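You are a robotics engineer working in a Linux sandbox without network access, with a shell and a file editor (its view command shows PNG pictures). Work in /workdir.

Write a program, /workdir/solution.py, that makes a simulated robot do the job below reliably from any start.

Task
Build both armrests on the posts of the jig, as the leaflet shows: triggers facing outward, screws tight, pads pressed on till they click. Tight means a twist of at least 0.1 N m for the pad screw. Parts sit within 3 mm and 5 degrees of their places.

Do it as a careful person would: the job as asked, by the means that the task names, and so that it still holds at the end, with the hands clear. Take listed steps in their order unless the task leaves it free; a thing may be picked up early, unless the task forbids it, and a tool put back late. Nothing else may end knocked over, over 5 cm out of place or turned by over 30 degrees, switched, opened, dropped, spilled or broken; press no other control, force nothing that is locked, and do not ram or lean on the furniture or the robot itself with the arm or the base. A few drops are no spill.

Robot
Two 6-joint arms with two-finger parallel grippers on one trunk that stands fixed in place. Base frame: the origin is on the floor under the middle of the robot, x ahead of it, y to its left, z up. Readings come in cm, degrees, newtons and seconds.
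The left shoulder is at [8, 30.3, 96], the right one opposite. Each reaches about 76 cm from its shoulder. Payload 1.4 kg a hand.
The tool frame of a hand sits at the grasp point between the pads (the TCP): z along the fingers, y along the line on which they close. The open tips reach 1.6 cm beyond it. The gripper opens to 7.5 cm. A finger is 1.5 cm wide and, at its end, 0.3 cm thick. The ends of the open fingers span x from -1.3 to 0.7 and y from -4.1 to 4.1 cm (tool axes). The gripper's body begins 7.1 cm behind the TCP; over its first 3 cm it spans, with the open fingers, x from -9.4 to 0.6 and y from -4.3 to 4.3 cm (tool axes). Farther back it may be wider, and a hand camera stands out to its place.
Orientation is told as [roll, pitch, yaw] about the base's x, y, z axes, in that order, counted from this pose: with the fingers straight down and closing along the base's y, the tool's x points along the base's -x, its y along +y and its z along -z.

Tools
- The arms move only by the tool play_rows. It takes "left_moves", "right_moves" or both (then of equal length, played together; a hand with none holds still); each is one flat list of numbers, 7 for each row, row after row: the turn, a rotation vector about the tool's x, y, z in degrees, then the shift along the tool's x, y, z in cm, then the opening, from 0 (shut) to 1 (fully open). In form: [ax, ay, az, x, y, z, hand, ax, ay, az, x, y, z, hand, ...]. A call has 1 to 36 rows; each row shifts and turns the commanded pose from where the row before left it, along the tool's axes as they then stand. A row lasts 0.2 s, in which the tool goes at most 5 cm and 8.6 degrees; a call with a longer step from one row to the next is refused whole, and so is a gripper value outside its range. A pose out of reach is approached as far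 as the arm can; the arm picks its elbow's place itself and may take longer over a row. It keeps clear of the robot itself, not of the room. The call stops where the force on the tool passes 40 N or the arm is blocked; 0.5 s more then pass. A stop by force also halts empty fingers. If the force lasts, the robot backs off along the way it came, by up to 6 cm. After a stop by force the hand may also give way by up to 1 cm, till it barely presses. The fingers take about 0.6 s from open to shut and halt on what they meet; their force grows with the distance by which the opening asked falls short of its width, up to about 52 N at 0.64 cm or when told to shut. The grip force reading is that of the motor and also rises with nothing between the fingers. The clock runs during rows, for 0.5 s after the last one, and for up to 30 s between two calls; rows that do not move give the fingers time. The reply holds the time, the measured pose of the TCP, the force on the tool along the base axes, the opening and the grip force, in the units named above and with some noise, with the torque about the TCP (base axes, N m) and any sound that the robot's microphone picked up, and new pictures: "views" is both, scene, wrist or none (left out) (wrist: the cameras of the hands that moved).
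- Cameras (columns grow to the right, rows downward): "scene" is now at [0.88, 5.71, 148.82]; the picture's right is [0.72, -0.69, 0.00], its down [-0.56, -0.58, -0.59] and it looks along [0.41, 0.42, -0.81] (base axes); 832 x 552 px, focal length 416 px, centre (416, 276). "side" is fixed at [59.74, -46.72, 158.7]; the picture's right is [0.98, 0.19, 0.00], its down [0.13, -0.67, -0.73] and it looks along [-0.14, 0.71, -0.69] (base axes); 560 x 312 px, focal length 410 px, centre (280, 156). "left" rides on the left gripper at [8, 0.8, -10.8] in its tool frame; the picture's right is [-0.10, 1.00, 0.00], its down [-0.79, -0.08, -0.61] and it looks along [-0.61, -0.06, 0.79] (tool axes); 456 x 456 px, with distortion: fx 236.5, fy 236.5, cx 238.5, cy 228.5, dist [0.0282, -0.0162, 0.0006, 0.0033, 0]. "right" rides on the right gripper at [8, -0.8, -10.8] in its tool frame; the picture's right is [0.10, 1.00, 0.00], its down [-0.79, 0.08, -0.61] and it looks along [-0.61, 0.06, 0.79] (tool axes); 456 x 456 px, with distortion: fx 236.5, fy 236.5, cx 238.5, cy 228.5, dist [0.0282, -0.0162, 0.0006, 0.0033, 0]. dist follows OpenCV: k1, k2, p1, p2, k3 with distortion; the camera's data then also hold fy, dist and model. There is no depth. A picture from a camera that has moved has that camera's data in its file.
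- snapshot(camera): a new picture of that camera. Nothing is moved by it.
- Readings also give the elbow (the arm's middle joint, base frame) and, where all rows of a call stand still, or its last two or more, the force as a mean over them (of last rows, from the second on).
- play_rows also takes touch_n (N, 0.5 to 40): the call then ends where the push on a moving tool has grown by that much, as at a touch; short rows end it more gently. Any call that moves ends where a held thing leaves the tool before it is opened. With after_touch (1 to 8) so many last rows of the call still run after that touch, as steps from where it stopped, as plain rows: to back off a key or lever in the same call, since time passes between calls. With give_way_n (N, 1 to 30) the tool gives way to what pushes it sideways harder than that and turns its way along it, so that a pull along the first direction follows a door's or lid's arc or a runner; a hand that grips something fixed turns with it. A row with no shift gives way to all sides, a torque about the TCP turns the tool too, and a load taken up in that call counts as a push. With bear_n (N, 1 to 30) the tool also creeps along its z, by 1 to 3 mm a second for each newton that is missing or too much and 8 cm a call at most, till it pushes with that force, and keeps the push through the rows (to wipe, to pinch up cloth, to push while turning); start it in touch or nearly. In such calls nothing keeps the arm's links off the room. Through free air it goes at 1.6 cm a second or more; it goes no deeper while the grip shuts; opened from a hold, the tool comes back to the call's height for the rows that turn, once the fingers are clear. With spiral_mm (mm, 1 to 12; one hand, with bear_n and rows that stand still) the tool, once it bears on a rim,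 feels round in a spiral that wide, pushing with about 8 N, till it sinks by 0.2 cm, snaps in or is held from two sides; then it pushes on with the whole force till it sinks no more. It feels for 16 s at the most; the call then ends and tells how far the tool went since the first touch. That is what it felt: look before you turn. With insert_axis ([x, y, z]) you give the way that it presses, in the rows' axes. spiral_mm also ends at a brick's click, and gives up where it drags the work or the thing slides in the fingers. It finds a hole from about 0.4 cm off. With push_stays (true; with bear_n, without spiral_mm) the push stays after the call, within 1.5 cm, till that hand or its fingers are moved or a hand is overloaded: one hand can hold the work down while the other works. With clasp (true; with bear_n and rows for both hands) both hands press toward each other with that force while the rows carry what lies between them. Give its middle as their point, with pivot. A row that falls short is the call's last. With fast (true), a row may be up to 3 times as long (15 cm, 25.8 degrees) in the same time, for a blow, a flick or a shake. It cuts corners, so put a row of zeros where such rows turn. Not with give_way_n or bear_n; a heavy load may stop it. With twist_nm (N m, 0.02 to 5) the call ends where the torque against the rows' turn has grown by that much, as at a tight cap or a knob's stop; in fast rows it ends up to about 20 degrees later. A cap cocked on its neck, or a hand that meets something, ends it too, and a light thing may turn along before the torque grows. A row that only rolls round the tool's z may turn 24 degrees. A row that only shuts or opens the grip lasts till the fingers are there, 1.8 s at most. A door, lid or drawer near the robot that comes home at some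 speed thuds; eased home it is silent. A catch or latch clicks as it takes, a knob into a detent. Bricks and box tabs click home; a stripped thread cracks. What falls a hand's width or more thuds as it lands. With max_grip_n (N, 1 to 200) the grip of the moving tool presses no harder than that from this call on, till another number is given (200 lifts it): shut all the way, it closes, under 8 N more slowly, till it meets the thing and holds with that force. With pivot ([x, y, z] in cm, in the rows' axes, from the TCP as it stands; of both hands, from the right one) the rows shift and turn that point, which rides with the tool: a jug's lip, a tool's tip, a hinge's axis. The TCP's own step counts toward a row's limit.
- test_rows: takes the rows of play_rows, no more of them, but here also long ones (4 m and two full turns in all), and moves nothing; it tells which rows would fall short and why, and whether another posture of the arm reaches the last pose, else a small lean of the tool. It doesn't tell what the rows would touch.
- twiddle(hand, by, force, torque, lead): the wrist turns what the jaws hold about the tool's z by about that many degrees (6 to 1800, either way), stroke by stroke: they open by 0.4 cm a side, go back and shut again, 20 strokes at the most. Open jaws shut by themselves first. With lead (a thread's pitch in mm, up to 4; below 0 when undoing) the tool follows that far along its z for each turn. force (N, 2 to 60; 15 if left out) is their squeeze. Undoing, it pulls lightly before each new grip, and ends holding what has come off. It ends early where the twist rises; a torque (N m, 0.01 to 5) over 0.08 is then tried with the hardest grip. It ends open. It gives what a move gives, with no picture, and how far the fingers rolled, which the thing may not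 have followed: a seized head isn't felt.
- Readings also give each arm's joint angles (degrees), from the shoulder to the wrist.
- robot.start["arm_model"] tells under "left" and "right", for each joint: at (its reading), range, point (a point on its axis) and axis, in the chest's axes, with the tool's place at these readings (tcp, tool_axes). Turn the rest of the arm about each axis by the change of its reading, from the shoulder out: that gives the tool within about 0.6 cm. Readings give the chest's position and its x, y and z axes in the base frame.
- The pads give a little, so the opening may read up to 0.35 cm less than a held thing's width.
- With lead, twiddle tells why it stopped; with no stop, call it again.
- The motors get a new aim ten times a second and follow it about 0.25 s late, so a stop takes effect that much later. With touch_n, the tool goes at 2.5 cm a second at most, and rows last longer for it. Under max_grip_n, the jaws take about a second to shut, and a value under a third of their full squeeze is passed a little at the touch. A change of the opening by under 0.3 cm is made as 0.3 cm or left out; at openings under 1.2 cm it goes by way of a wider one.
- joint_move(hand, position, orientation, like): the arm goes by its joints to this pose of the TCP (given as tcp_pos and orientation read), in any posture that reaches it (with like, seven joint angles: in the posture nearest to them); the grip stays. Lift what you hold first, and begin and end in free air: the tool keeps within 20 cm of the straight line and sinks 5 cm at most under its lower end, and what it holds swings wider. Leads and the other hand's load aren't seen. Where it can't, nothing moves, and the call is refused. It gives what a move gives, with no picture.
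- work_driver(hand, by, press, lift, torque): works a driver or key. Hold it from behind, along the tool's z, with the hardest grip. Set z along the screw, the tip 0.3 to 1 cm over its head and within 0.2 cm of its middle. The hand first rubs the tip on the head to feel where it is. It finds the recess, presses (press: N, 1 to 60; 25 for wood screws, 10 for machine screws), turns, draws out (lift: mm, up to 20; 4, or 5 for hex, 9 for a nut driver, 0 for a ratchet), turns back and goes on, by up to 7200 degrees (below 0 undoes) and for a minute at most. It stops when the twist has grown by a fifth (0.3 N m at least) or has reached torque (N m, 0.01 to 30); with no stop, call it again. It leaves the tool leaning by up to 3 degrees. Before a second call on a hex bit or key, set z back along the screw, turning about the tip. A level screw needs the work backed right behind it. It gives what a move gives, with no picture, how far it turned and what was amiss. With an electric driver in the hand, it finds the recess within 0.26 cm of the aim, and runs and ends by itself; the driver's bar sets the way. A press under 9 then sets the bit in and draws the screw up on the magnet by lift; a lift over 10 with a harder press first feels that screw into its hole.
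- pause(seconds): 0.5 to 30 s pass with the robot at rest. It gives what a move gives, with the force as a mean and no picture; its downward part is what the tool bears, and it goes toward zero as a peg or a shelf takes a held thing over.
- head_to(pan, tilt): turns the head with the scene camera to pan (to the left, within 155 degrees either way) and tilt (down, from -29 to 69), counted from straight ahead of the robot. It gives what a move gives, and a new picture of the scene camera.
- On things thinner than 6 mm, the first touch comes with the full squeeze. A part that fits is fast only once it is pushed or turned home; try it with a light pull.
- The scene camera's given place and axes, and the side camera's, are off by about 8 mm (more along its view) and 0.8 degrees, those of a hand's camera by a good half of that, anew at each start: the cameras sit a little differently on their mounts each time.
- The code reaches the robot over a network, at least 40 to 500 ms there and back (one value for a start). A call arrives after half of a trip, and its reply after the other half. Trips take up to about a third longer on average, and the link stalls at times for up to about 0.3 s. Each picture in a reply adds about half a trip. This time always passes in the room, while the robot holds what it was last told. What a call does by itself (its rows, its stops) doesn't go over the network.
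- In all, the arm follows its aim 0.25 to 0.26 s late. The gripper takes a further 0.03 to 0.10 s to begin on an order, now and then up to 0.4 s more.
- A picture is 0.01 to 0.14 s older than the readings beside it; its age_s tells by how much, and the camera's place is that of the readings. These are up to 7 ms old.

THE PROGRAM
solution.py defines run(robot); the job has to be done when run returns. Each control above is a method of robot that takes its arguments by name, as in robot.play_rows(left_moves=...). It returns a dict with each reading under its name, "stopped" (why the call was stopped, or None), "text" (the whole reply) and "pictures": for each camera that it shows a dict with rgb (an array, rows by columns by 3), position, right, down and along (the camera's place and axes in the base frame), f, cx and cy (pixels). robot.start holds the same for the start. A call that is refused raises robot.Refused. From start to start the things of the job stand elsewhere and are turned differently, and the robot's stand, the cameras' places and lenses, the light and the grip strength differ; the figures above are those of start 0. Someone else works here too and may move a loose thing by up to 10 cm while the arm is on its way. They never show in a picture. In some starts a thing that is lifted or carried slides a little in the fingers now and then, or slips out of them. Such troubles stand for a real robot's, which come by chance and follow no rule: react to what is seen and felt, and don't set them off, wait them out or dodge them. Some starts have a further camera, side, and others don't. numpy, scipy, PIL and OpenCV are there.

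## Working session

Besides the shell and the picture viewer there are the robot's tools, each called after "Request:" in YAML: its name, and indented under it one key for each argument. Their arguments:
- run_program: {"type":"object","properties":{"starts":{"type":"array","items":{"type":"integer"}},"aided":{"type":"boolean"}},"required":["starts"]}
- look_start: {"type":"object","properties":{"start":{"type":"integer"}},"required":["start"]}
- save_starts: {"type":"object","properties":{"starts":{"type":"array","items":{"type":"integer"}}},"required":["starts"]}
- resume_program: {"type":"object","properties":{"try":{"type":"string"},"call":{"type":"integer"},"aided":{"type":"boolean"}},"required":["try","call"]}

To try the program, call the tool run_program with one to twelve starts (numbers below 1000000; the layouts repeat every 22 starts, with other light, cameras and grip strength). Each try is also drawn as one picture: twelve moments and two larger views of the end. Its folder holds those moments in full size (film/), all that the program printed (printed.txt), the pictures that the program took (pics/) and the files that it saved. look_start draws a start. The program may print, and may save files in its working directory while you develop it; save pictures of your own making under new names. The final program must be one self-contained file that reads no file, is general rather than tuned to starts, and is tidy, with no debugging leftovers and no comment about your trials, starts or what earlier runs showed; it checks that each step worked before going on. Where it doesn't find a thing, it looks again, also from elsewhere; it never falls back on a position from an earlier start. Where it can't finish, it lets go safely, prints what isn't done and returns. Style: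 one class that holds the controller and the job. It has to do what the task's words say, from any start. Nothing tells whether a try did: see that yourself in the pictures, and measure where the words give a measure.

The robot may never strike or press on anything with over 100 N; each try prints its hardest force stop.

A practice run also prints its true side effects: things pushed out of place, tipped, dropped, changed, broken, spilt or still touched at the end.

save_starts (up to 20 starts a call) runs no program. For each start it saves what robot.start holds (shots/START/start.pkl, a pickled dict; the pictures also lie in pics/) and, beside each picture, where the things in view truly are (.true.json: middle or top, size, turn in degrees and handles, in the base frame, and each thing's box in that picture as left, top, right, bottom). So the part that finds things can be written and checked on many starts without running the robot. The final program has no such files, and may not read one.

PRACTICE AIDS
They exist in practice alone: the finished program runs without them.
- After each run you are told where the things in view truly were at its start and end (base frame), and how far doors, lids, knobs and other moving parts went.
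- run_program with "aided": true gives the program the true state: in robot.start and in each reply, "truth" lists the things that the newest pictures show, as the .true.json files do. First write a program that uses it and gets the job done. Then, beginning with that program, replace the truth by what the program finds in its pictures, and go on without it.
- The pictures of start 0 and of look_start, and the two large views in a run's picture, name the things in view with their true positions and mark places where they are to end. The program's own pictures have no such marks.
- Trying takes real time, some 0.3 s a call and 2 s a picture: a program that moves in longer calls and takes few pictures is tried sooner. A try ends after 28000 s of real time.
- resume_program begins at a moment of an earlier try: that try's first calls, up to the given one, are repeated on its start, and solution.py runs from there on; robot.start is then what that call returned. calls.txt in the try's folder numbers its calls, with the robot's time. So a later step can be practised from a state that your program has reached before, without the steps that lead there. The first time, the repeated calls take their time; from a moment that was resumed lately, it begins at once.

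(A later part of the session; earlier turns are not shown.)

```bash
cd /workdir && cat src/c_motion.py
```

```text
class ArmrestBuilder:
    def __init__(self, robot):
        self.robot = robot
        self.random = np.random.default_rng(0)
        self.reply = robot.start
        self.things, self.sounds, self.posts, self.doubtful, self.vain_looks = [], [], [], [], []
        self.driver, self.counted, self.setbacks, self.last_seen, self.mislaid = None, False, 0, np.zeros(3), set()
        self.arms = {name: Record(name=name, side=side, nominal=Record(side=side, base=shift(6, 30 * side, 96)),
                                  base=shift(6, 30 * side, 96), offset=np.zeros(6), backlash=BACKLASH,
                                  slack=np.zeros(6), load=np.zeros(6), friction=np.ones(6), read=None, held=None, grip=None,
                                  opening=min(robot.start[name + '_opening'], FULL_OPENING))
                     for name, side in SIDES.items()}
        self.take_readings(robot.start)
        for arm in self.arms.values():
            arm.aim, arm.usual_base = arm.read.copy(), arm.base
            arm.lens = make_view(robot.start['pictures'][arm.name], None, [])
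            arm.mount = arm.given_mount = inv(arm.read_pose) @ picture_pose(robot.start['pictures'][arm.name])

    # ------------------------------------------------------------ readings

    def call(self, control, **arguments):
        reply = getattr(self.robot, control)(**arguments)
        if 'left_tcp_pos' in reply:
            self.take_readings(reply)
        self.sounds += [line for line in reply['text'].split('\n') if line.startswith('heard')]
        return reply

    def take_readings(self, reply):
        self.reply = reply
        for arm in self.arms.values():
            roll, pitch, yaw = reply[arm.name + '_orientation']
            arm.read_pose = shift(*reply[arm.name + '_tcp_pos']) @ rot(Z, yaw) @ rot(Y, pitch) @ rot(X, roll) @ FINGERS_DOWN
            coarse = np.delete(reply[arm.name + '_joint angles'], 2)
            weights = np.array([6, 6, 6, 1, 1, 1])
            misses = to_step(inv(forward(arm.nominal, coarse + NUDGES)) @ arm.read_pose) * weights
            slope = (misses[0] - misses[1:]).T / NUDGES.max()
            read = coarse + np.linalg.solve(slope.T @ slope + np.eye(6), slope.T @ misses[0])
            if arm.read is not None:
                arm.slack = np.clip(arm.slack - (read - arm.read), -arm.backlash, arm.backlash)
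            arm.read = read
            arm.width = reply[arm.name + '_opening']
            if arm.held:
                arm.held.pose = self.tool(arm) @ arm.grip

    def joints(self, arm):
        return arm.read + arm.offset + arm.slack

    def tool(self, arm):
        return forward(arm, self.joints(arm))

    def other(self, arm):
        return self.arms['right' if arm.name == 'left' else 'left']

    # ------------------------------------------------------------ collisions

    def obstacles(self, ignore=(), sweep=0):
        """The boxes round all things. Drawn out downward by sweep, they also bar a way from so far above."""
        frames, halves = [], []
        for thing in self.things:
            if not any(thing is t for t in ignore):
                for box in np.reshape(getattr(thing, 'boxes', None) or BOXES[thing.kind], (-1, 3, 2)):
                    frames.append(inv(shift(z=-sweep / 2) @ thing.pose @ shift(*box.mean(1))))
                    halves.append((box[:, 1] - box[:, 0] + sweep * abs(thing.pose[2, :3])) / 2)
        return frames, halves

    def body(self, arm, q, opening):
        """Spheres on the hand, and spheres on the links of the arm."""
        poses = link_poses(arm, q)
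        links = np.concatenate([place_beads(pose, spheres) for pose, spheres in zip(poses, ARM)], -2)
        return place_beads(poses[3], hand_beads(opening)), links

    def clearance(self, arm, q, opening=None, ignore=(), table=True, load=True, partner=True, spare=0, sweep=0):
        """Gap between the arm at joint angles q (..., 6) and everything else; spare is given up of the allowance round its bulky parts."""
        opening = arm.width if opening is None else opening
        hand, links = self.body(arm, q, opening)
        if arm.held and load:
            hand = np.concatenate([hand, place_beads(forward(arm, q) @ arm.grip, box_beads(BOXES[arm.held.kind]))], -2)
        spheres = np.concatenate([hand, links], -2)
        spheres[..., 3] = np.maximum(spheres[..., 3] - spare, 0)
        gap = box_gap(spheres, *self.obstacles([arm.held, *ignore], sweep))
        bulky = spheres if table else spheres[..., 2 * len(FINGER):2 * len(FINGER) + len(PALM), :]
        gap = np.minimum(gap, (bulky[..., 2] - bulky[..., 3]).min(-1) - TABLE)
        commanded = place_beads(forward(arm.nominal, q - arm.offset), bulk(opening))
        gap = np.minimum(gap, box_gap(commanded, *TRUNK))
        if partner:
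            gap = np.minimum(gap, self.apart(arm, q, self.joints(self.other(arm))))
        return gap

    def apart(self, arm, q, other_q):
        """Gap between the arm at joint angles q (..., 6) and the other arm at other_q."""
        ours, theirs = self.outline(arm, q)[..., None, :], self.outline(self.other(arm), other_q)
        return (norm(ours[..., :3] - theirs[:, :3]) - ours[..., 3] - theirs[:, 3]).min((-1, -2))

    def outline(self, arm, q):
        """A few large spheres round a whole arm, to keep the two arms apart."""
        poses = link_poses(arm, q)
        hand = np.array([[0, 0, 0, 3], [-1.5, 0, -3.5, 4.5], [-2, 0, -7, 6], [-7, 0, -7, 6], [-4.4, 0, -13, 4.5],
                         [3, 0, -12, 2.5], [8.7, 0, -12, 3]])
        return np.concatenate([place_beads(pose, spheres) for pose, spheres in zip(poses, ARM + [hand])], -2)

    def headroom(self):
        """How high over the table the hands travel: above any loose part, wherever it may have been put."""
        return 4.0 if self.posts and not self.open_seats('column') else 9.7

    # ------------------------------------------------------------ moving

    def play(self, arm, aims, hold=0, **options):
        """Send commanded joint angles to the arm as rows; returns the last reply."""
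        rows, last = [], arm.aim
        for aim in np.clip(aims, *(LIMITS + [-2.6, 2.6]).T):
            for count in itertools.count(1):
                poses = forward(arm.nominal, np.linspace(last, aim, count + 1))
                steps = to_step(inv(poses[:-1]) @ poses[1:])
                if norm(steps[:, :3]).max() < 4.8 and norm(steps[:, 3:]).max() < 8.4:
                    break
            rows += [[*step[3:], *step[:3]] for step in steps]
            last = aim
        rows += [[0] * 6] * hold
        for first in range(0, len(rows), 36):
            moves = [float(v) for row in rows[first:first + 36] for v in (*row, arm.opening / FULL_OPENING)]
            extra = {k: v for k, v in options.items() if k != 'views' or first + 36 >= len(rows)}
            reply = self.call('play_rows', **{arm.name + '_moves': moves}, **extra)
            if reply['stopped'] or 'out of reach' in reply['text']:
                arm.aim, arm.load = arm.read.copy(), np.zeros(6)
                reply['stopped'] = reply['stopped'] or 'out of reach'
                if 'left the tool' in reply['stopped'] and arm.held:
                    self.lose(arm)
                return reply
        arm.aim = np.array(last)
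        return reply

    def lose(self, arm):
        thing, arm.held = arm.held, None
        if thing is self.driver:
            thing.pose = self.holder.pose @ DRIVER_STOWED
        else:
            self.forget(thing)
        raise Trouble('the %s is not in the fingers' % thing.kind)

    def lead(self, arm, q, push=None):
        """How far the command has to lie beyond the joints to bear what is held, and for a push: a point of the tool and its force."""
        torques = joint_torques(arm, q, *push) if push else np.zeros(6)
        if arm.held:
            part = PARTS[arm.held.kind]
            torques += joint_torques(arm, q, apply(arm.grip, part.middle), [0, 0, part.weight])
        return torques / STIFFNESS

    def bear(self, arm, q, point, force):
        """With the joints at q, push down at a point of the tool. The push lasts till the next move."""
        arm.load = self.lead(arm, q, (point, [0, 0, -force]))
        return self.play(arm, [q - arm.offset + arm.load])

    def lean(self, arm, goal, point, force, rows=5, stay=5):
        """Ease toward a tool pose against whatever is touched, with a force at a point of the tool and a slight tremor."""
        q = inverse(arm, goal)
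        if joint_room(q) < -3:
            raise Trouble('a pose is out of reach')
        arm.load = self.lead(arm, q, (point, force))
        aims = np.linspace(arm.aim, q - arm.offset + arm.load, rows + 1)
        aims = [*aims[1:], *[aims[-1]] * stay]
        sizes = ([0.75] * len(aims) + TREMOR)[-len(aims):]
        return self.play(arm, [aim + (-1) ** k * sizes[k] * WRIST for k, aim in enumerate(aims)])

    def drive(self, arm, path, learn=0.8, shake=True, push=None, widen=0.5, **options):
        """Move through true joint angles. The large joints are led by their friction; a slight tremor frees the wrist of its own."""
        aims, last, way, shaken = [], self.joints(arm), np.zeros(6), WRIST & shake
        rest = arm.read + np.clip(arm.aim - arm.load - arm.read, -0.5, 0.5)
        for q in path:
            moving = (abs(q - last) > 0.03) | shaken
            way, last = np.where(moving, np.copysign(1, q - last), way), np.where(moving, q, last)
            arm.load = self.lead(arm, last, push)
            friction = arm.friction * (FRICTION_PLAY + FRICTION_BY_REACH * norm((forward(arm, last) - arm.base)[:2, 3]))
            slack_aim = np.where(way == 0, rest, last - arm.offset + way * arm.backlash) + arm.load
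            aims.append(slack_aim + way * friction * ~shaken)
        aims += [aims[-1]] * 2 + [slack_aim] * (len(TREMOR) - 3 if shake else 1)
        sizes = [0.75] * (len(aims) - len(TREMOR)) + TREMOR
        reply = self.play(arm, [aim + (-1) ** k * sizes[k] * shaken for k, aim in enumerate(aims)], **options)
        if reply['stopped']:
            # The sag under the driver's weight can pass for a blocked arm.
            if not (arm.held is self.driver is not None and 'blocked;' in reply['stopped'] and abs(last - self.joints(arm)).max() < 8):
                raise Trouble('the %s arm was stopped: %s' % (arm.name, reply['stopped']))
            if self.play(arm, [slack_aim])['stopped']:
                learn = 0
        arm.last_move = Record(way=way, goal=last, friction=friction)
        self.learn(arm, learn, widen)

    def learn(self, arm, share=0.8, widen=0.5):
        """Make up for a share of the last move's miss from now on; widen is the part of it that is put down to friction."""
        move = arm.last_move
        short = share * move.way * (move.goal - self.joints(arm))
        wider = np.clip(arm.friction * (1 + widen * ~WRIST * short / move.friction), 0.7, 1.4) / arm.friction
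        arm.friction = arm.friction * wider
        arm.aim = arm.aim - move.way * (short - (wider - 1) * move.friction)

    def line_joints(self, arm, goal, start=None, step=1.0):
        start = self.tool(arm) if start is None else start
        turn = to_step(inv(start) @ goal)
        count = int(1 + max(norm(turn[:3]) / step, norm(turn[3:]) / (3 * step)))
        return inverse(arm, np.array([start @ from_step(turn * k / count) for k in range(1, count + 1)]))

    def line(self, arm, goal, step=1.0, **options):
        path = self.line_joints(arm, goal, step=step)
        if joint_room(path).min() < -3:
            raise Trouble('a straight move is out of reach')
        self.drive(arm, path, **options)

    def passage(self, arm, goal, margin):
        """A test of whether a straight move of the joints is free on a way to goal; near the way's ends it asks for less room."""
        start, opening, headroom = self.joints(arm), max(arm.opening, arm.width), self.headroom()
        ends = self.clearance(arm, np.array([start, goal]), opening)

        def free(a, b):
            q = np.linspace(a, b, int(2 + abs(b - a) @ SWEEP / 1.5))
            tools = forward(arm, np.vstack([q, start, goal]))
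            heights, ways = altitude(tools), tools[:-2, None, :3, 3] - tools[-2:, :3, 3]
            floor = (heights[-2:] - 2.5 / margin + 0.3 * margin * norm(ways[..., :2])).min(1)
            need = (ends - 0.25 / margin + 0.1 * margin * norm(ways)).min(1)
            return (heights[:-2] >= np.minimum(floor, headroom)).all() and (self.clearance(arm, q, opening) >= np.minimum(need, margin)).all()

        return free

    def route(self, arm, goal, attempts=150, margin=2.5):
        """Joint angles of a free way to goal, if need be from two trees that grow toward each other; None if none is found."""
        start, headroom, free = self.joints(arm), self.headroom(), self.passage(arm, goal, margin)

        def ladder(q):
            ways, tool = [[q]], forward(arm, q)
            rungs = [inverse(arm, shift(z=headroom + 1 - altitude(tool)) @ tool)] * int(altitude(tool) < headroom)
            for shoulder, elbow in ((q[1] - 6, q[2] - 2), (q[1] - 12, q[2] + 2), (q[1] - 22, q[2] + 10), PARKED[1:3]):
                rungs.append(np.clip([q[0], shoulder, elbow, q[1:4].sum() - shoulder - elbow - 3, *q[4:]], *LIMITS.T))
            for rung in rungs:
                if joint_room(rung) >= 0 and free(ways[-1][-1], rung):
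                    ways.append(ways[-1] + [rung])
            return ways

        def shortened(way):
            k = 0
            while k < len(way) - 2:
                if free(way[k], way[k + 2]):
                    del way[k + 1]
                else:
                    k += 1
            return way[1:]

        if free(start, goal):
            return [goal]
        trees = [ladder(start), ladder(goal)]
        for k in range(max(map(len, trees))):
            near, far = (tree[min(k, len(tree) - 1)] for tree in trees)
            if k and free(near[-1], far[-1]):
                return shortened(near + far[::-1])
        for attempt in range(attempts):
            near, far = trees[attempt % 2], trees[1 - attempt % 2]
            wish = start + (goal - start) * self.random.random() + self.random.normal([0, -10, 0, 0, 0, 0], [15, 20, 20, 25, 20, 30])
            branch = min(near, key=lambda way: norm(way[-1] - wish))
            node = branch[-1] + (wish - branch[-1]) * min(1, self.random.uniform(8, 45) / norm(wish - branch[-1]))
            if joint_room(node) > 0 and free(branch[-1], node):
                near.append(branch + [node])
                facing = min(far, key=lambda way: norm(way[-1] - node))
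                if free(node, facing[-1]):
                    return shortened((near[-1] + facing[::-1])[::-1 if attempt % 2 else 1])
        return None

    def lowered(self, arm, way):
        """Bend a way so that it keeps the held part low over the middle of the table, where a slip does little harm."""
        def hazard(*corners):
            q = np.concatenate([np.linspace(a, b, 8) for a, b in zip(corners, corners[1:])])
            x, _, z = np.moveaxis(apply(inv(self.jig.pose) @ forward(arm, q), FINGERTIPS), -1, 0)
            return ((z + 3 * np.maximum(abs(x + 12) - 18, 0))[1:] * (abs(np.diff(q, axis=0)) @ SWEEP)).sum(0)

        free, way = self.passage(arm, way[-1], 2.5), [self.joints(arm)] + way
        for _ in range(40):
            k = self.random.integers(len(way) - 1)
            part = way[k:k + self.random.integers(2, 4)]
            tools = forward(arm, part[0] + (part[-1] - part[0]) * self.random.uniform(0.1, 1, (60, 1)))
            moves = self.random.normal([0, 0, -2], [6, 6, 4], (60, 3))
            moves[:, 2] = np.maximum(moves[:, 2], self.headroom() + 0.7 - altitude(tools))
            corners = inverse(arm, shift(*moves.T) @ tools)
            corners = corners[joint_room(corners) > 2]
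            gains = hazard(*part) - hazard(*np.broadcast_arrays(part[0], corners, part[-1])) - 10 * (4 - len(part))
            if (gains > 0).any():
                corner = corners[np.argmax(gains * self.random.random(len(gains)))]
                if free(part[0], corner) and free(corner, part[-1]):
                    way[k + 1:k + len(part) - 1] = [corner]
        return way[1:]

    def travel(self, arm, goal, **options):
        """Go through free air to joint angles or to a tool pose; slowly where the way is narrow or a part is carried."""
        arm.base = arm.usual_base
        goal = inverse(arm, goal) if goal.ndim == 2 else goal
        if joint_room(goal) < -3:
            raise Trouble('a pose is out of reach')
        if not self.other(arm).held and self.apart(arm, goal, self.joints(self.other(arm))) < 3.5 - 2 * (not arm.held):
            self.park(self.other(arm))
        wide = self.route(arm, goal)
        way = wide or self.route(arm, goal, 150, 1.5) or self.route(arm, goal, 300, 0.6)
        if way is None:
            raise Trouble('no free way for the %s arm' % arm.name)
        if arm.held:
            way = self.lowered(arm, way)
        if arm.held or not wide:
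            self.note('SLOW' if wide else 'NARROW', arm.name, *[apply(forward(arm, q), FINGERTIPS) for q in way])
            corners = [self.joints(arm)] + way
            way = [q for a, b in zip(corners, way) for q in np.linspace(a, b, int(2 + norm(b - a) / (5 if wide else 3)))[1:]]
        before = way[-2] if len(way) > 1 else self.joints(arm)
        ease = goal + (before - goal) * min(1, 2 / (norm(before - goal) + 1e-6))
        self.drive(arm, way[:-1] + [ease, goal], learn=1, shake=False, widen=0, **options)

    def shoulder_arc(self, arm, point):
        """The way that a point of the tool goes for each degree of the shoulder joint."""
        spots = apply(forward(arm, self.joints(arm) + NUDGES[[0, 2]]), point)
        return (spots[1] - spots[0]) / NUDGES.max()

    def settle(self, arm, goal, point, low, high, tolerance=0.05, tries=10, turn=1.2):
        """Hold a point of the tool between two heights over its place at the goal pose, so that the shoulder joint alone lowers it there."""
        arc = self.shoulder_arc(arm, point)
        wanted = apply(goal, point) + (low + high) / 2 * arc / arc[2]
        tolerances = np.array([tolerance, tolerance, (high - low) / 2, 1.2, 1.2, turn])

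        def error(q):
            pose = forward(arm, q)
            miss = wanted - apply(pose, point)
            lean = Rotation.from_matrix(goal[:3, :3] @ pose[:3, :3].T).as_rotvec(degrees=True)
            return np.r_[miss[:2] - miss[2] * arc[:2] / arc[2], miss[2], lean] / tolerances

        distances = [np.inf, np.inf]
        for _ in range(tries):
            q = self.joints(arm)
            miss = error(q)
            self.note('  settle', miss * tolerances, q)
            if abs(miss).max() < 1:
                return True
            distances.append(norm((miss * tolerances)[:3]))
            if min(distances[-3:]) > 1.1 and distances[-1] > 0.75 * distances[-3]:
                raise Trouble('the %s hand is held up' % arm.name)
            slope = np.array([miss - error(q + nudge) for nudge in NUDGES[1:]]).T / NUDGES.max()
            for large in ([], [0], [2], [0, 2], [1], [0, 1], [1, 2], [0, 1, 2]):
                used, change = large + [3, 4, 5], np.zeros(6)
                change[used] = np.linalg.solve(slope[:, used].T @ slope[:, used] + 0.05 * np.eye(len(used)), slope[:, used].T @ miss)
                if abs(miss - slope @ change).max() < (0.5 if large else 0.9):
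                    break
            self.drive(arm, [q + change])
        return abs(error(self.joints(arm))).max() < 1

    def dip(self, arm, point, depth):
        """Lower a point of the tool with the shoulder joint alone; returns how far it went."""
        before, turn = apply(self.tool(arm), point)[2], -depth / self.shoulder_arc(arm, point)[2]
        self.drive(arm, self.joints(arm) + np.outer([0.33, 0.67, 1], [0, turn, 0, 0, 0, 0]), learn=0, shake=False)
        return before - apply(self.tool(arm), point)[2]

    def probe(self, arm, point, depth, clear):
        """Lower a point of the tool by depth, or till it rests on something and the wrist yields. The first part of the way is clear."""
        sunk, extra, wrist = 0, 0, arm.read[3:5]
        for _ in range(7):
            sunk += self.dip(arm, point, depth - sunk + extra)
            yielded = abs(arm.read[3:5] - wrist).max()
            self.note('  probe', depth, sunk, extra, arm.read[3:5] - wrist, arm.friction[1])
            if yielded > (0.22 if sunk > clear else 0.5):
                return
            if extra == 0 and not clear < sunk < depth:
                self.learn(arm)
            else:
                extra += 0.2
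            if sunk > depth - 0.1 or extra > 0.9:
                return

    def scrub(self, arm, point, centre, radius):
        """Rub a point of the tool lightly round a place, with the shoulder and the wrist alone, so that it drops into any hole there."""
        q, used, count = self.joints(arm), [1, 3, 4], np.arange(25)
        places = apply(forward(arm, q + NUDGES), point)
        spiral = radius * np.minimum(count / 16, 6 - count / 4) * np.exp(0.25j * np.pi * count)
        spots = np.c_[centre[0] + spiral.real, centre[1] + spiral.imag, np.full(len(count), places[0, 2] - 0.1)]
        path = np.tile(q, (len(count), 1))
        path[:, used] += np.linalg.solve((places[1:] - places[0])[used].T / NUDGES.max(), (spots - places[0]).T).T
        self.drive(arm, path, learn=0, shake=False, push=(point, [0, 0, -1.2]))

    def hoist(self, arm, point, height):
        for _ in range(5):
            if height > 0.12:
                height += self.dip(arm, point, -height)
                self.learn(arm)

    def jaws(self, arm, opening, force=200, **options):
        """Open or shut the fingers with the joints at rest."""
        arm.opening = float(np.clip(opening, 0, FULL_OPENING))
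        return self.play(arm, [arm.aim], hold=2, max_grip_n=force, **options)
```

```bash
cd /workdir && cat src/d_look.py
```

```text
    # ------------------------------------------------------------ looking

    def robot_bodies(self):
        """Both arms as they stand now; returns the hands by name, and all parts that can hide something."""
        hands, parts = {}, []
        for arm in self.arms.values():
            poses = link_poses(arm, self.joints(arm))
            hand = hands[arm.name] = body('palm', poses[3], sigma=HAND_DOUBT)
            parts += [hand, body('camera', np.eye(4), hand)] + finger_bodies(hand, arm.width)
            parts += [body(kind, pose) for kind, pose in zip(('upper arm', 'forearm', 'wrist'), poses)]
        return hands, parts

    def views(self, *arms):
        """What the cameras of these hands see now."""
        hands, parts = self.robot_bodies()
        found = []
        for arm in arms:
            picture = self.reply.get('pictures', {}).get(arm.name) or self.call('snapshot', camera=arm.name)['pictures'][arm.name]
            hand = hands[arm.name]
            view = make_view(picture, body('block', arm.mount, hand), [p for p in parts if p.kind != 'camera' or p.parent is not hand])
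            view.hand, view.hands, view.arm = hand, hands, arm
            found.append(view)
        return found

    def head_view(self, pan, tilt):
        picture = self.call('head_to', pan=float(pan), tilt=float(tilt))['pictures']['scene']
        return make_view(picture, body('block', picture_pose(picture)), self.robot_bodies()[1])

    def viewpoints(self, arm, target, near, far, gap=2.0, clear=True, count=3000):
        """Joint angles from which the hand's camera looks at a point, and the ways from the point to the camera."""
        random = self.random.uniform
        outward = np.degrees(np.arctan2(target[1] - 30 * arm.side, target[0] - 6))
        tools = (rot(Z, outward + random(-50, 50, count)) @ rot(Y, random(-85, 30, count)) @ rot(X, random(-45, 45, count))
                 @ FINGERS_DOWN @ rot(Z, random(-110, 110, count)))
        rays = unit(np.c_[random(-0.25, 0.25, count), random(-0.5, -0.3, count), np.ones(count)]) * random(near, far, (count, 1))
        cameras = tools @ arm.mount
        tools[:, :3, 3] = target - cameras[:, :3, 3] - (cameras[:, :3, :3] @ rays[..., None])[..., 0]
        q = inverse(arm, tools)
        q = q[(joint_room(q) > 2) & (q[:, 2] > 34) & (altitude(tools) > self.headroom())]
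        eyes = (forward(arm, q) @ arm.mount)[:, :3, 3]
        if clear:
            hands, parts = self.robot_bodies()
            partner = [(part, 0.2) for part in parts if hands[self.other(arm).name] in lineage(part)]
            free = ~hidden(eyes, target, partner + [(thing, -0.05) for thing in self.things if thing.kind not in SHINY])
            q, eyes = q[free], eyes[free]
        q, eyes = q[:450], eyes[:450]
        gaps = [self.clearance(arm, q[k:k + 150], max(arm.width, arm.opening)) for k in range(0, len(q), 150)]
        free = np.concatenate(gaps + [[]]) > gap
        return q[free], eyes[free] - target

    def go_and_look(self, arm, goal):
        self.travel(arm, goal, hold=3, views='wrist')
        if abs(arm.last_move.goal - self.joints(arm))[:3].max() > 1.2:
            # A late arm may still have been on its way when the picture was taken.
            self.call('pause', seconds=1)
        return self.views(arm)[0]

    def trust(self, arm, hand):
        """Till its next long move, reckon the arm's pose from where a fit has found its hand."""
        arm.base = world(hand) @ inv(hand.pose) @ arm.base

    def astir(self, arm):
        return abs(self.joints(arm) - PARKED).max() > 8

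    def park(self, *arms):
        """Swing arms out of the way; where one hems the other in, that one goes first."""
        arms = list(filter(self.astir, arms))
        if arms and self.apart(arms[0], self.joints(arms[0]), self.joints(self.other(arms[0]))) < 8 and not self.route(arms[0], PARKED, 20):
            arms = [self.other(arms[0]), arms[0]]
        for arm in arms:
            self.travel(arm, PARKED)

    # ------------------------------------------------------------ the bench

    def find_jig(self, view):
        """The jig in a picture, starting from its red clamp; None if it isn't there."""
        best, least = None, 0.6
        for spots in patches(view, (view.colour[..., 0] > 0.7) & (view.colour[..., 1] > -0.2), 40, TABLE + 2.5):
            centre = spots.mean(0)
            _, spread, axes = np.linalg.svd(spots - centre, full_matrices=False)
            length, width = spread[:2] * np.sqrt(12 / len(spots))
            if 5 < length < 12 and 1.5 < width < 4.5 and norm(centre[:2]) < 95:
                ahead = axes[0] * np.sign(axes[0] @ centre)
                jig = body('jig', flat(*centre[:2], np.degrees(np.arctan2(ahead[1], ahead[0]))), sigma=[2, 2, 2, 3, 3, 6])
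                seen, share = fit([(view, jig)], [jig], (10, 8, 6, 4, 3, 2, 2), 6)[0]
                if seen > 150 and share > least:
                    best, least = jig, share
        return best

    def set_up(self):
        """Find the jig and the driver, and note what stands round the working area."""
        self.things = [zone(np.eye(4), (10, 100, -100, 100, 0, TABLE + 10))]
        self.park(*self.arms.values())
        pan, tilt = self.robot.start['head pan, tilt']
        for turn in (0, 25, -25, 50, -50):
            view = self.head_view(pan + turn, tilt)
            jig = self.find_jig(view)
            if jig:
                break
        else:
            raise Trouble('the jig was not found')
        eye, seen = world(view.camera)[:3, 3], world(jig)
        centre = eye + (seen[:3, 3] - eye) * (TABLE - eye[2]) / (seen[2, 3] - eye[2])
        self.jig = body('jig', flat(*centre[:2], yaw_of(seen)))
        self.things += [self.jig, zone(self.jig.pose, *SURROUNDINGS)]
        self.find_leaflet(self.find_driver())
        self.calibrate()
        del self.things[0]
        grid = np.array(list(itertools.product(*(np.arange(*span, 2.0) for span in WORKING_AREA.T), [0.4])))
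        cells = apply(self.jig.pose, grid)
        self.cells = cells[(from_shoulder(cells) < 76) & (cells[:, 0] > 17)]
        self.posts = [Record(side=side, parts={}, plan={}, driven={}, tight=set()) for side in (1, -1)]
        for post, kind in itertools.product(self.posts, ('column', 'plate')):
            seat = self.seats(kind, post)[0]
            post.plan[kind] = body(kind, seat.host.pose @ seat.offset)

    def overview(self):
        """The head camera's view of the working area, set true by the jig."""
        self.park(*self.arms.values())
        x, y = self.jig.pose[:2, 3]
        view = self.head_view(np.degrees(np.arctan2(y, x)) + self.random.uniform(-6, 6), 55)
        view.camera.sigma = 0.8
        fit([(view, self.jig)], self.things, (8, 6, 4, 3, 2, 2), 8)
        accept(view.camera)
        view.camera.sigma = None
        return view

    def find_leaflet(self, view):
        """Keep the arms off the leaflet, which leans back from the line where its white meets the mat."""
        white = (abs(view.colour - [0.17, 0.14, 0.45]) < [0.08, 0.09, 0.4]).all(-1)
        spots = apply(inv(self.jig.pose), np.vstack(patches(view, white, 600, TABLE) + [np.zeros((0, 3))]))
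        spots, lines = spots[(abs(spots[:, :2] - [25, 18]) < [19, 30]).all(1)], [(50, 0, 13, 16, 16)]
        for yaw in range(-18, 19) if len(spots) else ():
            ahead, along, _ = (spots @ rot(Z, yaw)[:3, :3]).T
            foot = np.percentile(ahead, 0.5)
            lines.append(((ahead < foot + 1).sum(), yaw, foot, *np.percentile(along[ahead < foot + 2], [1, 99])))
        _, yaw, foot, right, left = max(lines)
        self.note('leaflet', np.array(max(lines)), left - right)
        ends = min(right, left - LEAFLET_WIDTH) - 1.5, max(left, right + LEAFLET_WIDTH) + 1.5
        self.things.append(zone(self.jig.pose @ rot(Z, yaw) @ shift(foot - 0.7) @ rot(Y, 18), (0, 20, *ends, -5, 30)))

    def find_driver(self):
        """Find the driver in its holder; returns the view that showed it."""
        for _ in range(3):
            view = self.overview()
            for spots in patches(view, (view.colour[..., 1] > 0.55) & (view.colour[..., 0] < 0), 150, TABLE + 17.5):
                if norm(spots.mean(0) - self.jig.pose[:3, 3]) < 45:
                    foot = body('block', flat(*spots.mean(0)[:2], yaw_of(self.jig.pose)), sigma=[2, 2, 0.05, 0.1, 0.1, 2])
                    pair = [body('driver', DRIVER_STOWED, foot), body('holder', np.eye(4), foot)]
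                    if fit([(view, item) for item in pair], pair, (8, 6, 4, 3, 2, 2), 5)[:, 1].min() > 0.6:
                        self.driver, self.holder = (body(item.kind, world(item)) for item in pair)
                        self.things += [self.driver, self.holder]
                        return view
        raise Trouble('the electric driver was not found')

    # ------------------------------------------------------------ calibration

    def calibrate(self):
        """Learn where the arms and their cameras truly are, from pictures of the jig and of the fingers."""
        records, guess = [], np.zeros(len(CALIBRATION_DOUBT))
        for arm in self.arms.values():
            self.park(self.other(arm))
            options, rays = self.viewpoints(arm, apply(self.jig.pose, [-3, 0, 3]), 22, 40, 3)
            rays, novelty, taken, fingers = unit(rays), 0, 0, []
            for opening in (7.5, 6, 4.5, 3.2) * 4:
                k = np.argmax((novelty if taken else rays[:, 2]) - 0.0015 * norm(options - self.joints(arm)))
                change = np.minimum(norm(rays - rays[k]), 0.6) + 0.003 * np.minimum(norm(options - options[k]), 100)
                novelty = np.minimum(novelty, change) if taken else change
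                arm.opening = opening
                view = self.go_and_look(arm, inverse(arm, forward(Record(side=arm.side, base=arm.base), options[k])))
                if len(fingers) < 4:
                    fingers.append((view, arm.width))
                    self.place_camera(arm, fingers)
                jig = self.sight_jig(view)
                if jig:
                    records.append(Record(arm=arm, read=arm.read, slack=arm.slack / arm.backlash.clip(1e-6), seen=inv(world(view.camera)) @ world(jig),
                                          weight=np.linalg.cholesky(np.linalg.inv(jig.covariance + np.diag(VIEW_NOISE) ** 2)).T))
                    guess = self.solve_calibration(records, guess)
                    taken += 1
                else:
                    rays[k, 2] = -9
                if taken == 10:
                    break
            if taken < 5:
                raise Trouble('the %s camera could not be calibrated' % arm.name)

    def place_camera(self, arm, pictures):
        """Find where a hand's camera sits from pictures of its fingers, given as (view, opening)."""
        results = []
        for x, y in sorted(itertools.product((0, -0.6, 0.6), repeat=2), key=norm):
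            camera = body('block', arm.given_mount @ shift(x, y), sigma=[0.4, 0.4, 0.7, 0.3, 0.3, 0.3])
            views = [Record(**{**vars(view), 'camera': camera, 'robot_parts': finger_bodies(None, width)}) for view, width in pictures]
            share = fit([(view, finger) for view in views for finger in view.robot_parts[:2]], [], (6, 4, 3, 2, 2), 6)[:, 1].mean()
            results.append((share, world(camera)))
            if share > 0.9:
                break
        arm.given_mount = max(results, key=first)[1]
        self.note('camera', len(results), max(results, key=first)[0], arm.given_mount[:3, 3])

    def sight_jig(self, view):
        """The jig as a hand's camera sees it, though the camera's pose be some degrees off; None if it can't be made out."""
        clamp, nudge = apply(self.jig.pose, [0, 0, 2.3]), np.zeros(3)
        red = patches(view, (view.colour[..., 0] > 0.7) & (view.colour[..., 1] > -0.2), 150, clamp[2])
        red = [spots for spots in red if norm(spots.mean(0) - clamp) < 7]
        if red:
            nudge = np.vstack(red).mean(0) - clamp
        for offset, turn, slide in ((0, 0, 8), (1, 0, 10), (1, 4, 10), (1, -4, 10), (1, 0, 20), (1, 8, 14), (1, -8, 14)):
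            jig = body('jig', shift(*offset * nudge) @ self.jig.pose @ rot(Z, turn), sigma=[2, 2, 2, 4, 4, 4])
            seen, share = fit([(view, jig)], [jig], (10, 8, 6, 4, 3, 2, 2), slide)[0]
            if seen > 150 and share > 0.72:
                return jig
        return None

    def solve_calibration(self, records, guess):
        """Fit joint offsets, shoulders and camera mounts so that all sightings put the jig in one place."""
        def models(x):
            away = self.jig.pose @ inv(self.jig.pose @ flat(*x[:3], 0))
            for arm, p in zip(self.arms.values(), x[3:].reshape(2, -1)):
                yield arm, Record(side=arm.side, offset=p[:6], base=away @ arm.nominal.base @ from_step(SHOULDER_SAG + p[6:12]),
                                  mount=arm.given_mount @ from_step(p[12:18]), backlash=BACKLASH + [p[18], 0, 0, 0, 0, 0])

        def misses(x):
            found = [x / CALIBRATION_DOUBT]
            for arm, model in models(x):
                own = [(r.read + model.offset + r.slack * model.backlash, r.seen, r.weight) for r in records if r.arm is arm]
                if own:
                    q, seen, weights = map(np.array, zip(*own))
                    found.append((weights @ to_step(inv(self.jig.pose) @ forward(model, q) @ model.mount @ seen)[..., None]).ravel())
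            return np.concatenate(found)

        best = least_squares(misses, guess, loss='soft_l1', f_scale=2, x_scale=CALIBRATION_DOUBT, max_nfev=15).x
        for arm, model in models(best):
            vars(arm).update(vars(model), usual_base=model.base, backlash=abs(model.backlash))
        return best

    # ------------------------------------------------------------ loose parts

    def loose(self, kind):
        return [thing for thing in self.things if thing.kind == kind and thing.loose]

    def forget(self, thing):
        self.things = [other for other in self.things if other is not thing]
        if thing.sure:
            self.last_seen, self.counted = thing.pose[:3, 3], False
            self.mislaid.add(thing.kind)

    def candidates(self, view, kind, known, centre, reach):
        """The parts of a kind that a view shows round a place: for each its score, its pose and whether it is beyond doubt."""
        eye, found = world(view.camera)[:3, 3], []
        fixtures = self.obstacles([thing for thing in self.things if thing.kind != 'block'])
        for rests in [RESTS[kind]] + [[rest] for rest in FALLEN.get(kind, []) if kind in self.mislaid]:
            fallen = rests is not RESTS[kind]
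            for score, pose in detect(view, kind, known, centre, reach, 4 + 4 * (kind in SHINY), rests):
                place = apply(inv(self.jig.pose), pose[:3, 3])[:2]
                barred = pose[0, 3] < 17.5 and abs(pose[1, 3]) < 45 or box_gap(np.r_[pose[:2, 3], TABLE + 0.2, 0][None], *fixtures) < -0.5
                plain, share = bool(kind not in SHINY or norm(pose[:3, 3] - eye) < 32), 0
                good = score > (0.25 if plain or kind == 'spring' else 0.15) and not barred and (place == place.clip(*WORKING_AREA)).all()
                if good and plain:
                    pose, share = recognise(view, kind, pose, known)
                    least = (0.45, 1.03) if fallen and kind in SHINY else (0.68, 1.12) if fallen else (0.55, 1.12)
                    good = share > least[0] and score + share > least[1]
                if good:
                    sure = plain and score > 0.5 * (kind in ('plate', 'pad', 'trigger'))
                    found.append(Record(merit=score + share - 0.05 * fallen, score=score, kind=kind, pose=pose, sure=sure))
        found.sort(key=lambda part: -part.merit)
        return [part for k, part in enumerate(found) if not any(same_place(part, better) for better in found[:k])]

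    def take_stock(self, view, centre, reach):
        """Bring the list of loose parts up to date with what a view shows round a place; notes which of them it shows for sure."""
        view.hand.sigma, view.shown = None, []
        eye = world(view.camera)[:3, 3]
        earlier = [thing for thing in self.things if thing.loose and norm(thing.pose[:2, 3] - centre[:2]) < reach]
        known = [thing for thing in self.things if thing not in earlier]
        for kind in LOOKS:
            for part in self.candidates(view, kind, known, centre, reach):
                distance = norm(part.pose[:3, 3] - eye)
                twin = min((t for t in earlier if t.kind == kind), key=lambda t: norm(top_of(t) - top_of(part)), default=None)
                if twin is None or not same_place(twin, part, 1.8):
                    twin = body(kind, part.pose)
                    twin.loose, twin.distance = True, np.inf
                    self.things.append(twin)
                else:
                    earlier.remove(twin)
                if distance < max(twin.distance, PARTS[kind].distance + 6):
                    twin.pose, twin.distance, twin.score = part.pose, distance, part.score
                twin.sure |= part.sure
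                known.append(twin)
                view.shown += [twin] * part.sure
        for thing in earlier:
            middle = apply(thing.pose, [PARTS[thing.kind].middle])
            if in_view(view, middle, known)[0] and norm(middle[0] - eye) < (max(thing.distance + 10, 32) if thing.kind in SHINY else 150):
                if not thing.sure or likeness(view.colour[silhouettes(view, [thing], 0) > 0], thing.kind).mean() < 0.2:
                    self.forget(thing)
        for plate, small in itertools.product(self.loose('plate'), self.loose('screw') + self.loose('spring')):
            if plate.sure and (abs(apply(inv(plate.pose), top_of(small))[:2]) < FOOTPRINTS['plate'][:2]).all():
                self.forget(small)
        view.shown, view.hand.sigma = [thing for thing in view.shown if thing in self.things], HAND_DOUBT
        self.note('stock', centre[:2], [(t.kind[:3], *t.pose[:2, 3].round().astype(int).tolist(), round(t.score, 2)) for t in known if t.loose and (t in view.shown or reach > 20)])

    def survey(self):
        """Take stock of the whole working area with the head camera."""
        view = self.overview()
        view.hand = Record()
        self.take_stock(view, apply(self.jig.pose, [-5, 0, 0]), 60)
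        self.unseen = np.where(in_view(view, self.cells, self.things), 0.1, 1.0) + (norm((self.cells - self.last_seen)[:, :2]) < 13)

    def examine(self, place, distance):
        """Look down on a place from close by, and take stock there; returns the view, if there is a way to one."""
        self.unseen[norm(self.cells - place) < 10] *= 0.5
        distance = max(distance, self.headroom() + 14)
        for extra in (0, 7, 15):
            options = []
            for arm in self.arms.values():
                if not arm.held:
                    q, rays = self.viewpoints(arm, place, distance - 3 + extra, distance + 3 + extra)
                    merits = np.minimum(unit(rays)[:, 2], 0.93) + 0.1 * np.sign(place[1]) * arm.side - 0.0007 * norm(q - self.joints(arm))
                    for spot in disc(*place, 1.2)[::4]:
                        covered = hidden(place + rays, spot, [(thing, 0) for thing in self.things if not thing.loose])
                        merits -= 0.12 * covered * (not covered.all())
                    for spot, ray in self.vain_looks:
                        merits -= 0.3 * (norm(spot - place) < 4) * np.maximum(1 - 2 * norm(unit(rays) - ray), 0)
                    options += [(merit + self.random.uniform(0, 0.05), arm, goal) for merit, goal in zip(merits, q)]
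            if options and (max(options, key=first)[0] > 0.5 or extra == 15):
                _, arm, goal = max(options, key=first)
                self.park(self.other(arm))
                arm.opening = FULL_OPENING
                view = self.go_and_look(arm, goal)
                self.take_stock(view, place, 13)
                near = (norm(self.cells - place) < 12) & (norm(self.cells - world(view.camera)[:3, 3]) < 31)
                self.unseen[near & in_view(view, self.cells, self.things)] *= 0.05
                return view
        return None

    def look_at(self, thing):
        """See a loose thing anew from close by; returns the view and the thing, which is None if it is not there."""
        place = top_of(thing)
        for _ in range(1 + (thing.sure or thing.score > 0.4)):
            view = self.examine(place, PARTS[thing.kind].distance)
            seen = [other for other in view.shown if other.kind == thing.kind] if view else []
            if seen:
                break
            self.vain_looks += [(place, unit(world(view.camera)[:3, 3] - place))] if view else []
        if thing not in seen:
            self.forget(thing)
        return view, min(seen, key=lambda other: norm(other.pose[:3, 3] - place), default=None)

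    def locate(self, kind, count, sweep=True):
        """Look about till so many loose parts of a kind are known for sure; returns whether they are."""
        while sum(thing.sure for thing in self.loose(kind)) < count:
            guesses = [thing for thing in self.loose(kind) if not thing.sure]
            free = box_gap(np.c_[self.cells, np.zeros(len(self.cells))][:, None], *self.obstacles()) > 0.2
            hopes = (norm(self.cells[:, None] - self.cells) < 9) @ (self.unseen * free)
            if guesses:
                self.look_at(max(guesses, key=lambda thing: thing.score))
            elif sweep and hopes.max() > 1.2:
                self.examine(self.cells[(hopes * free).argmax()], 20)
            else:
                return False
        return True
```

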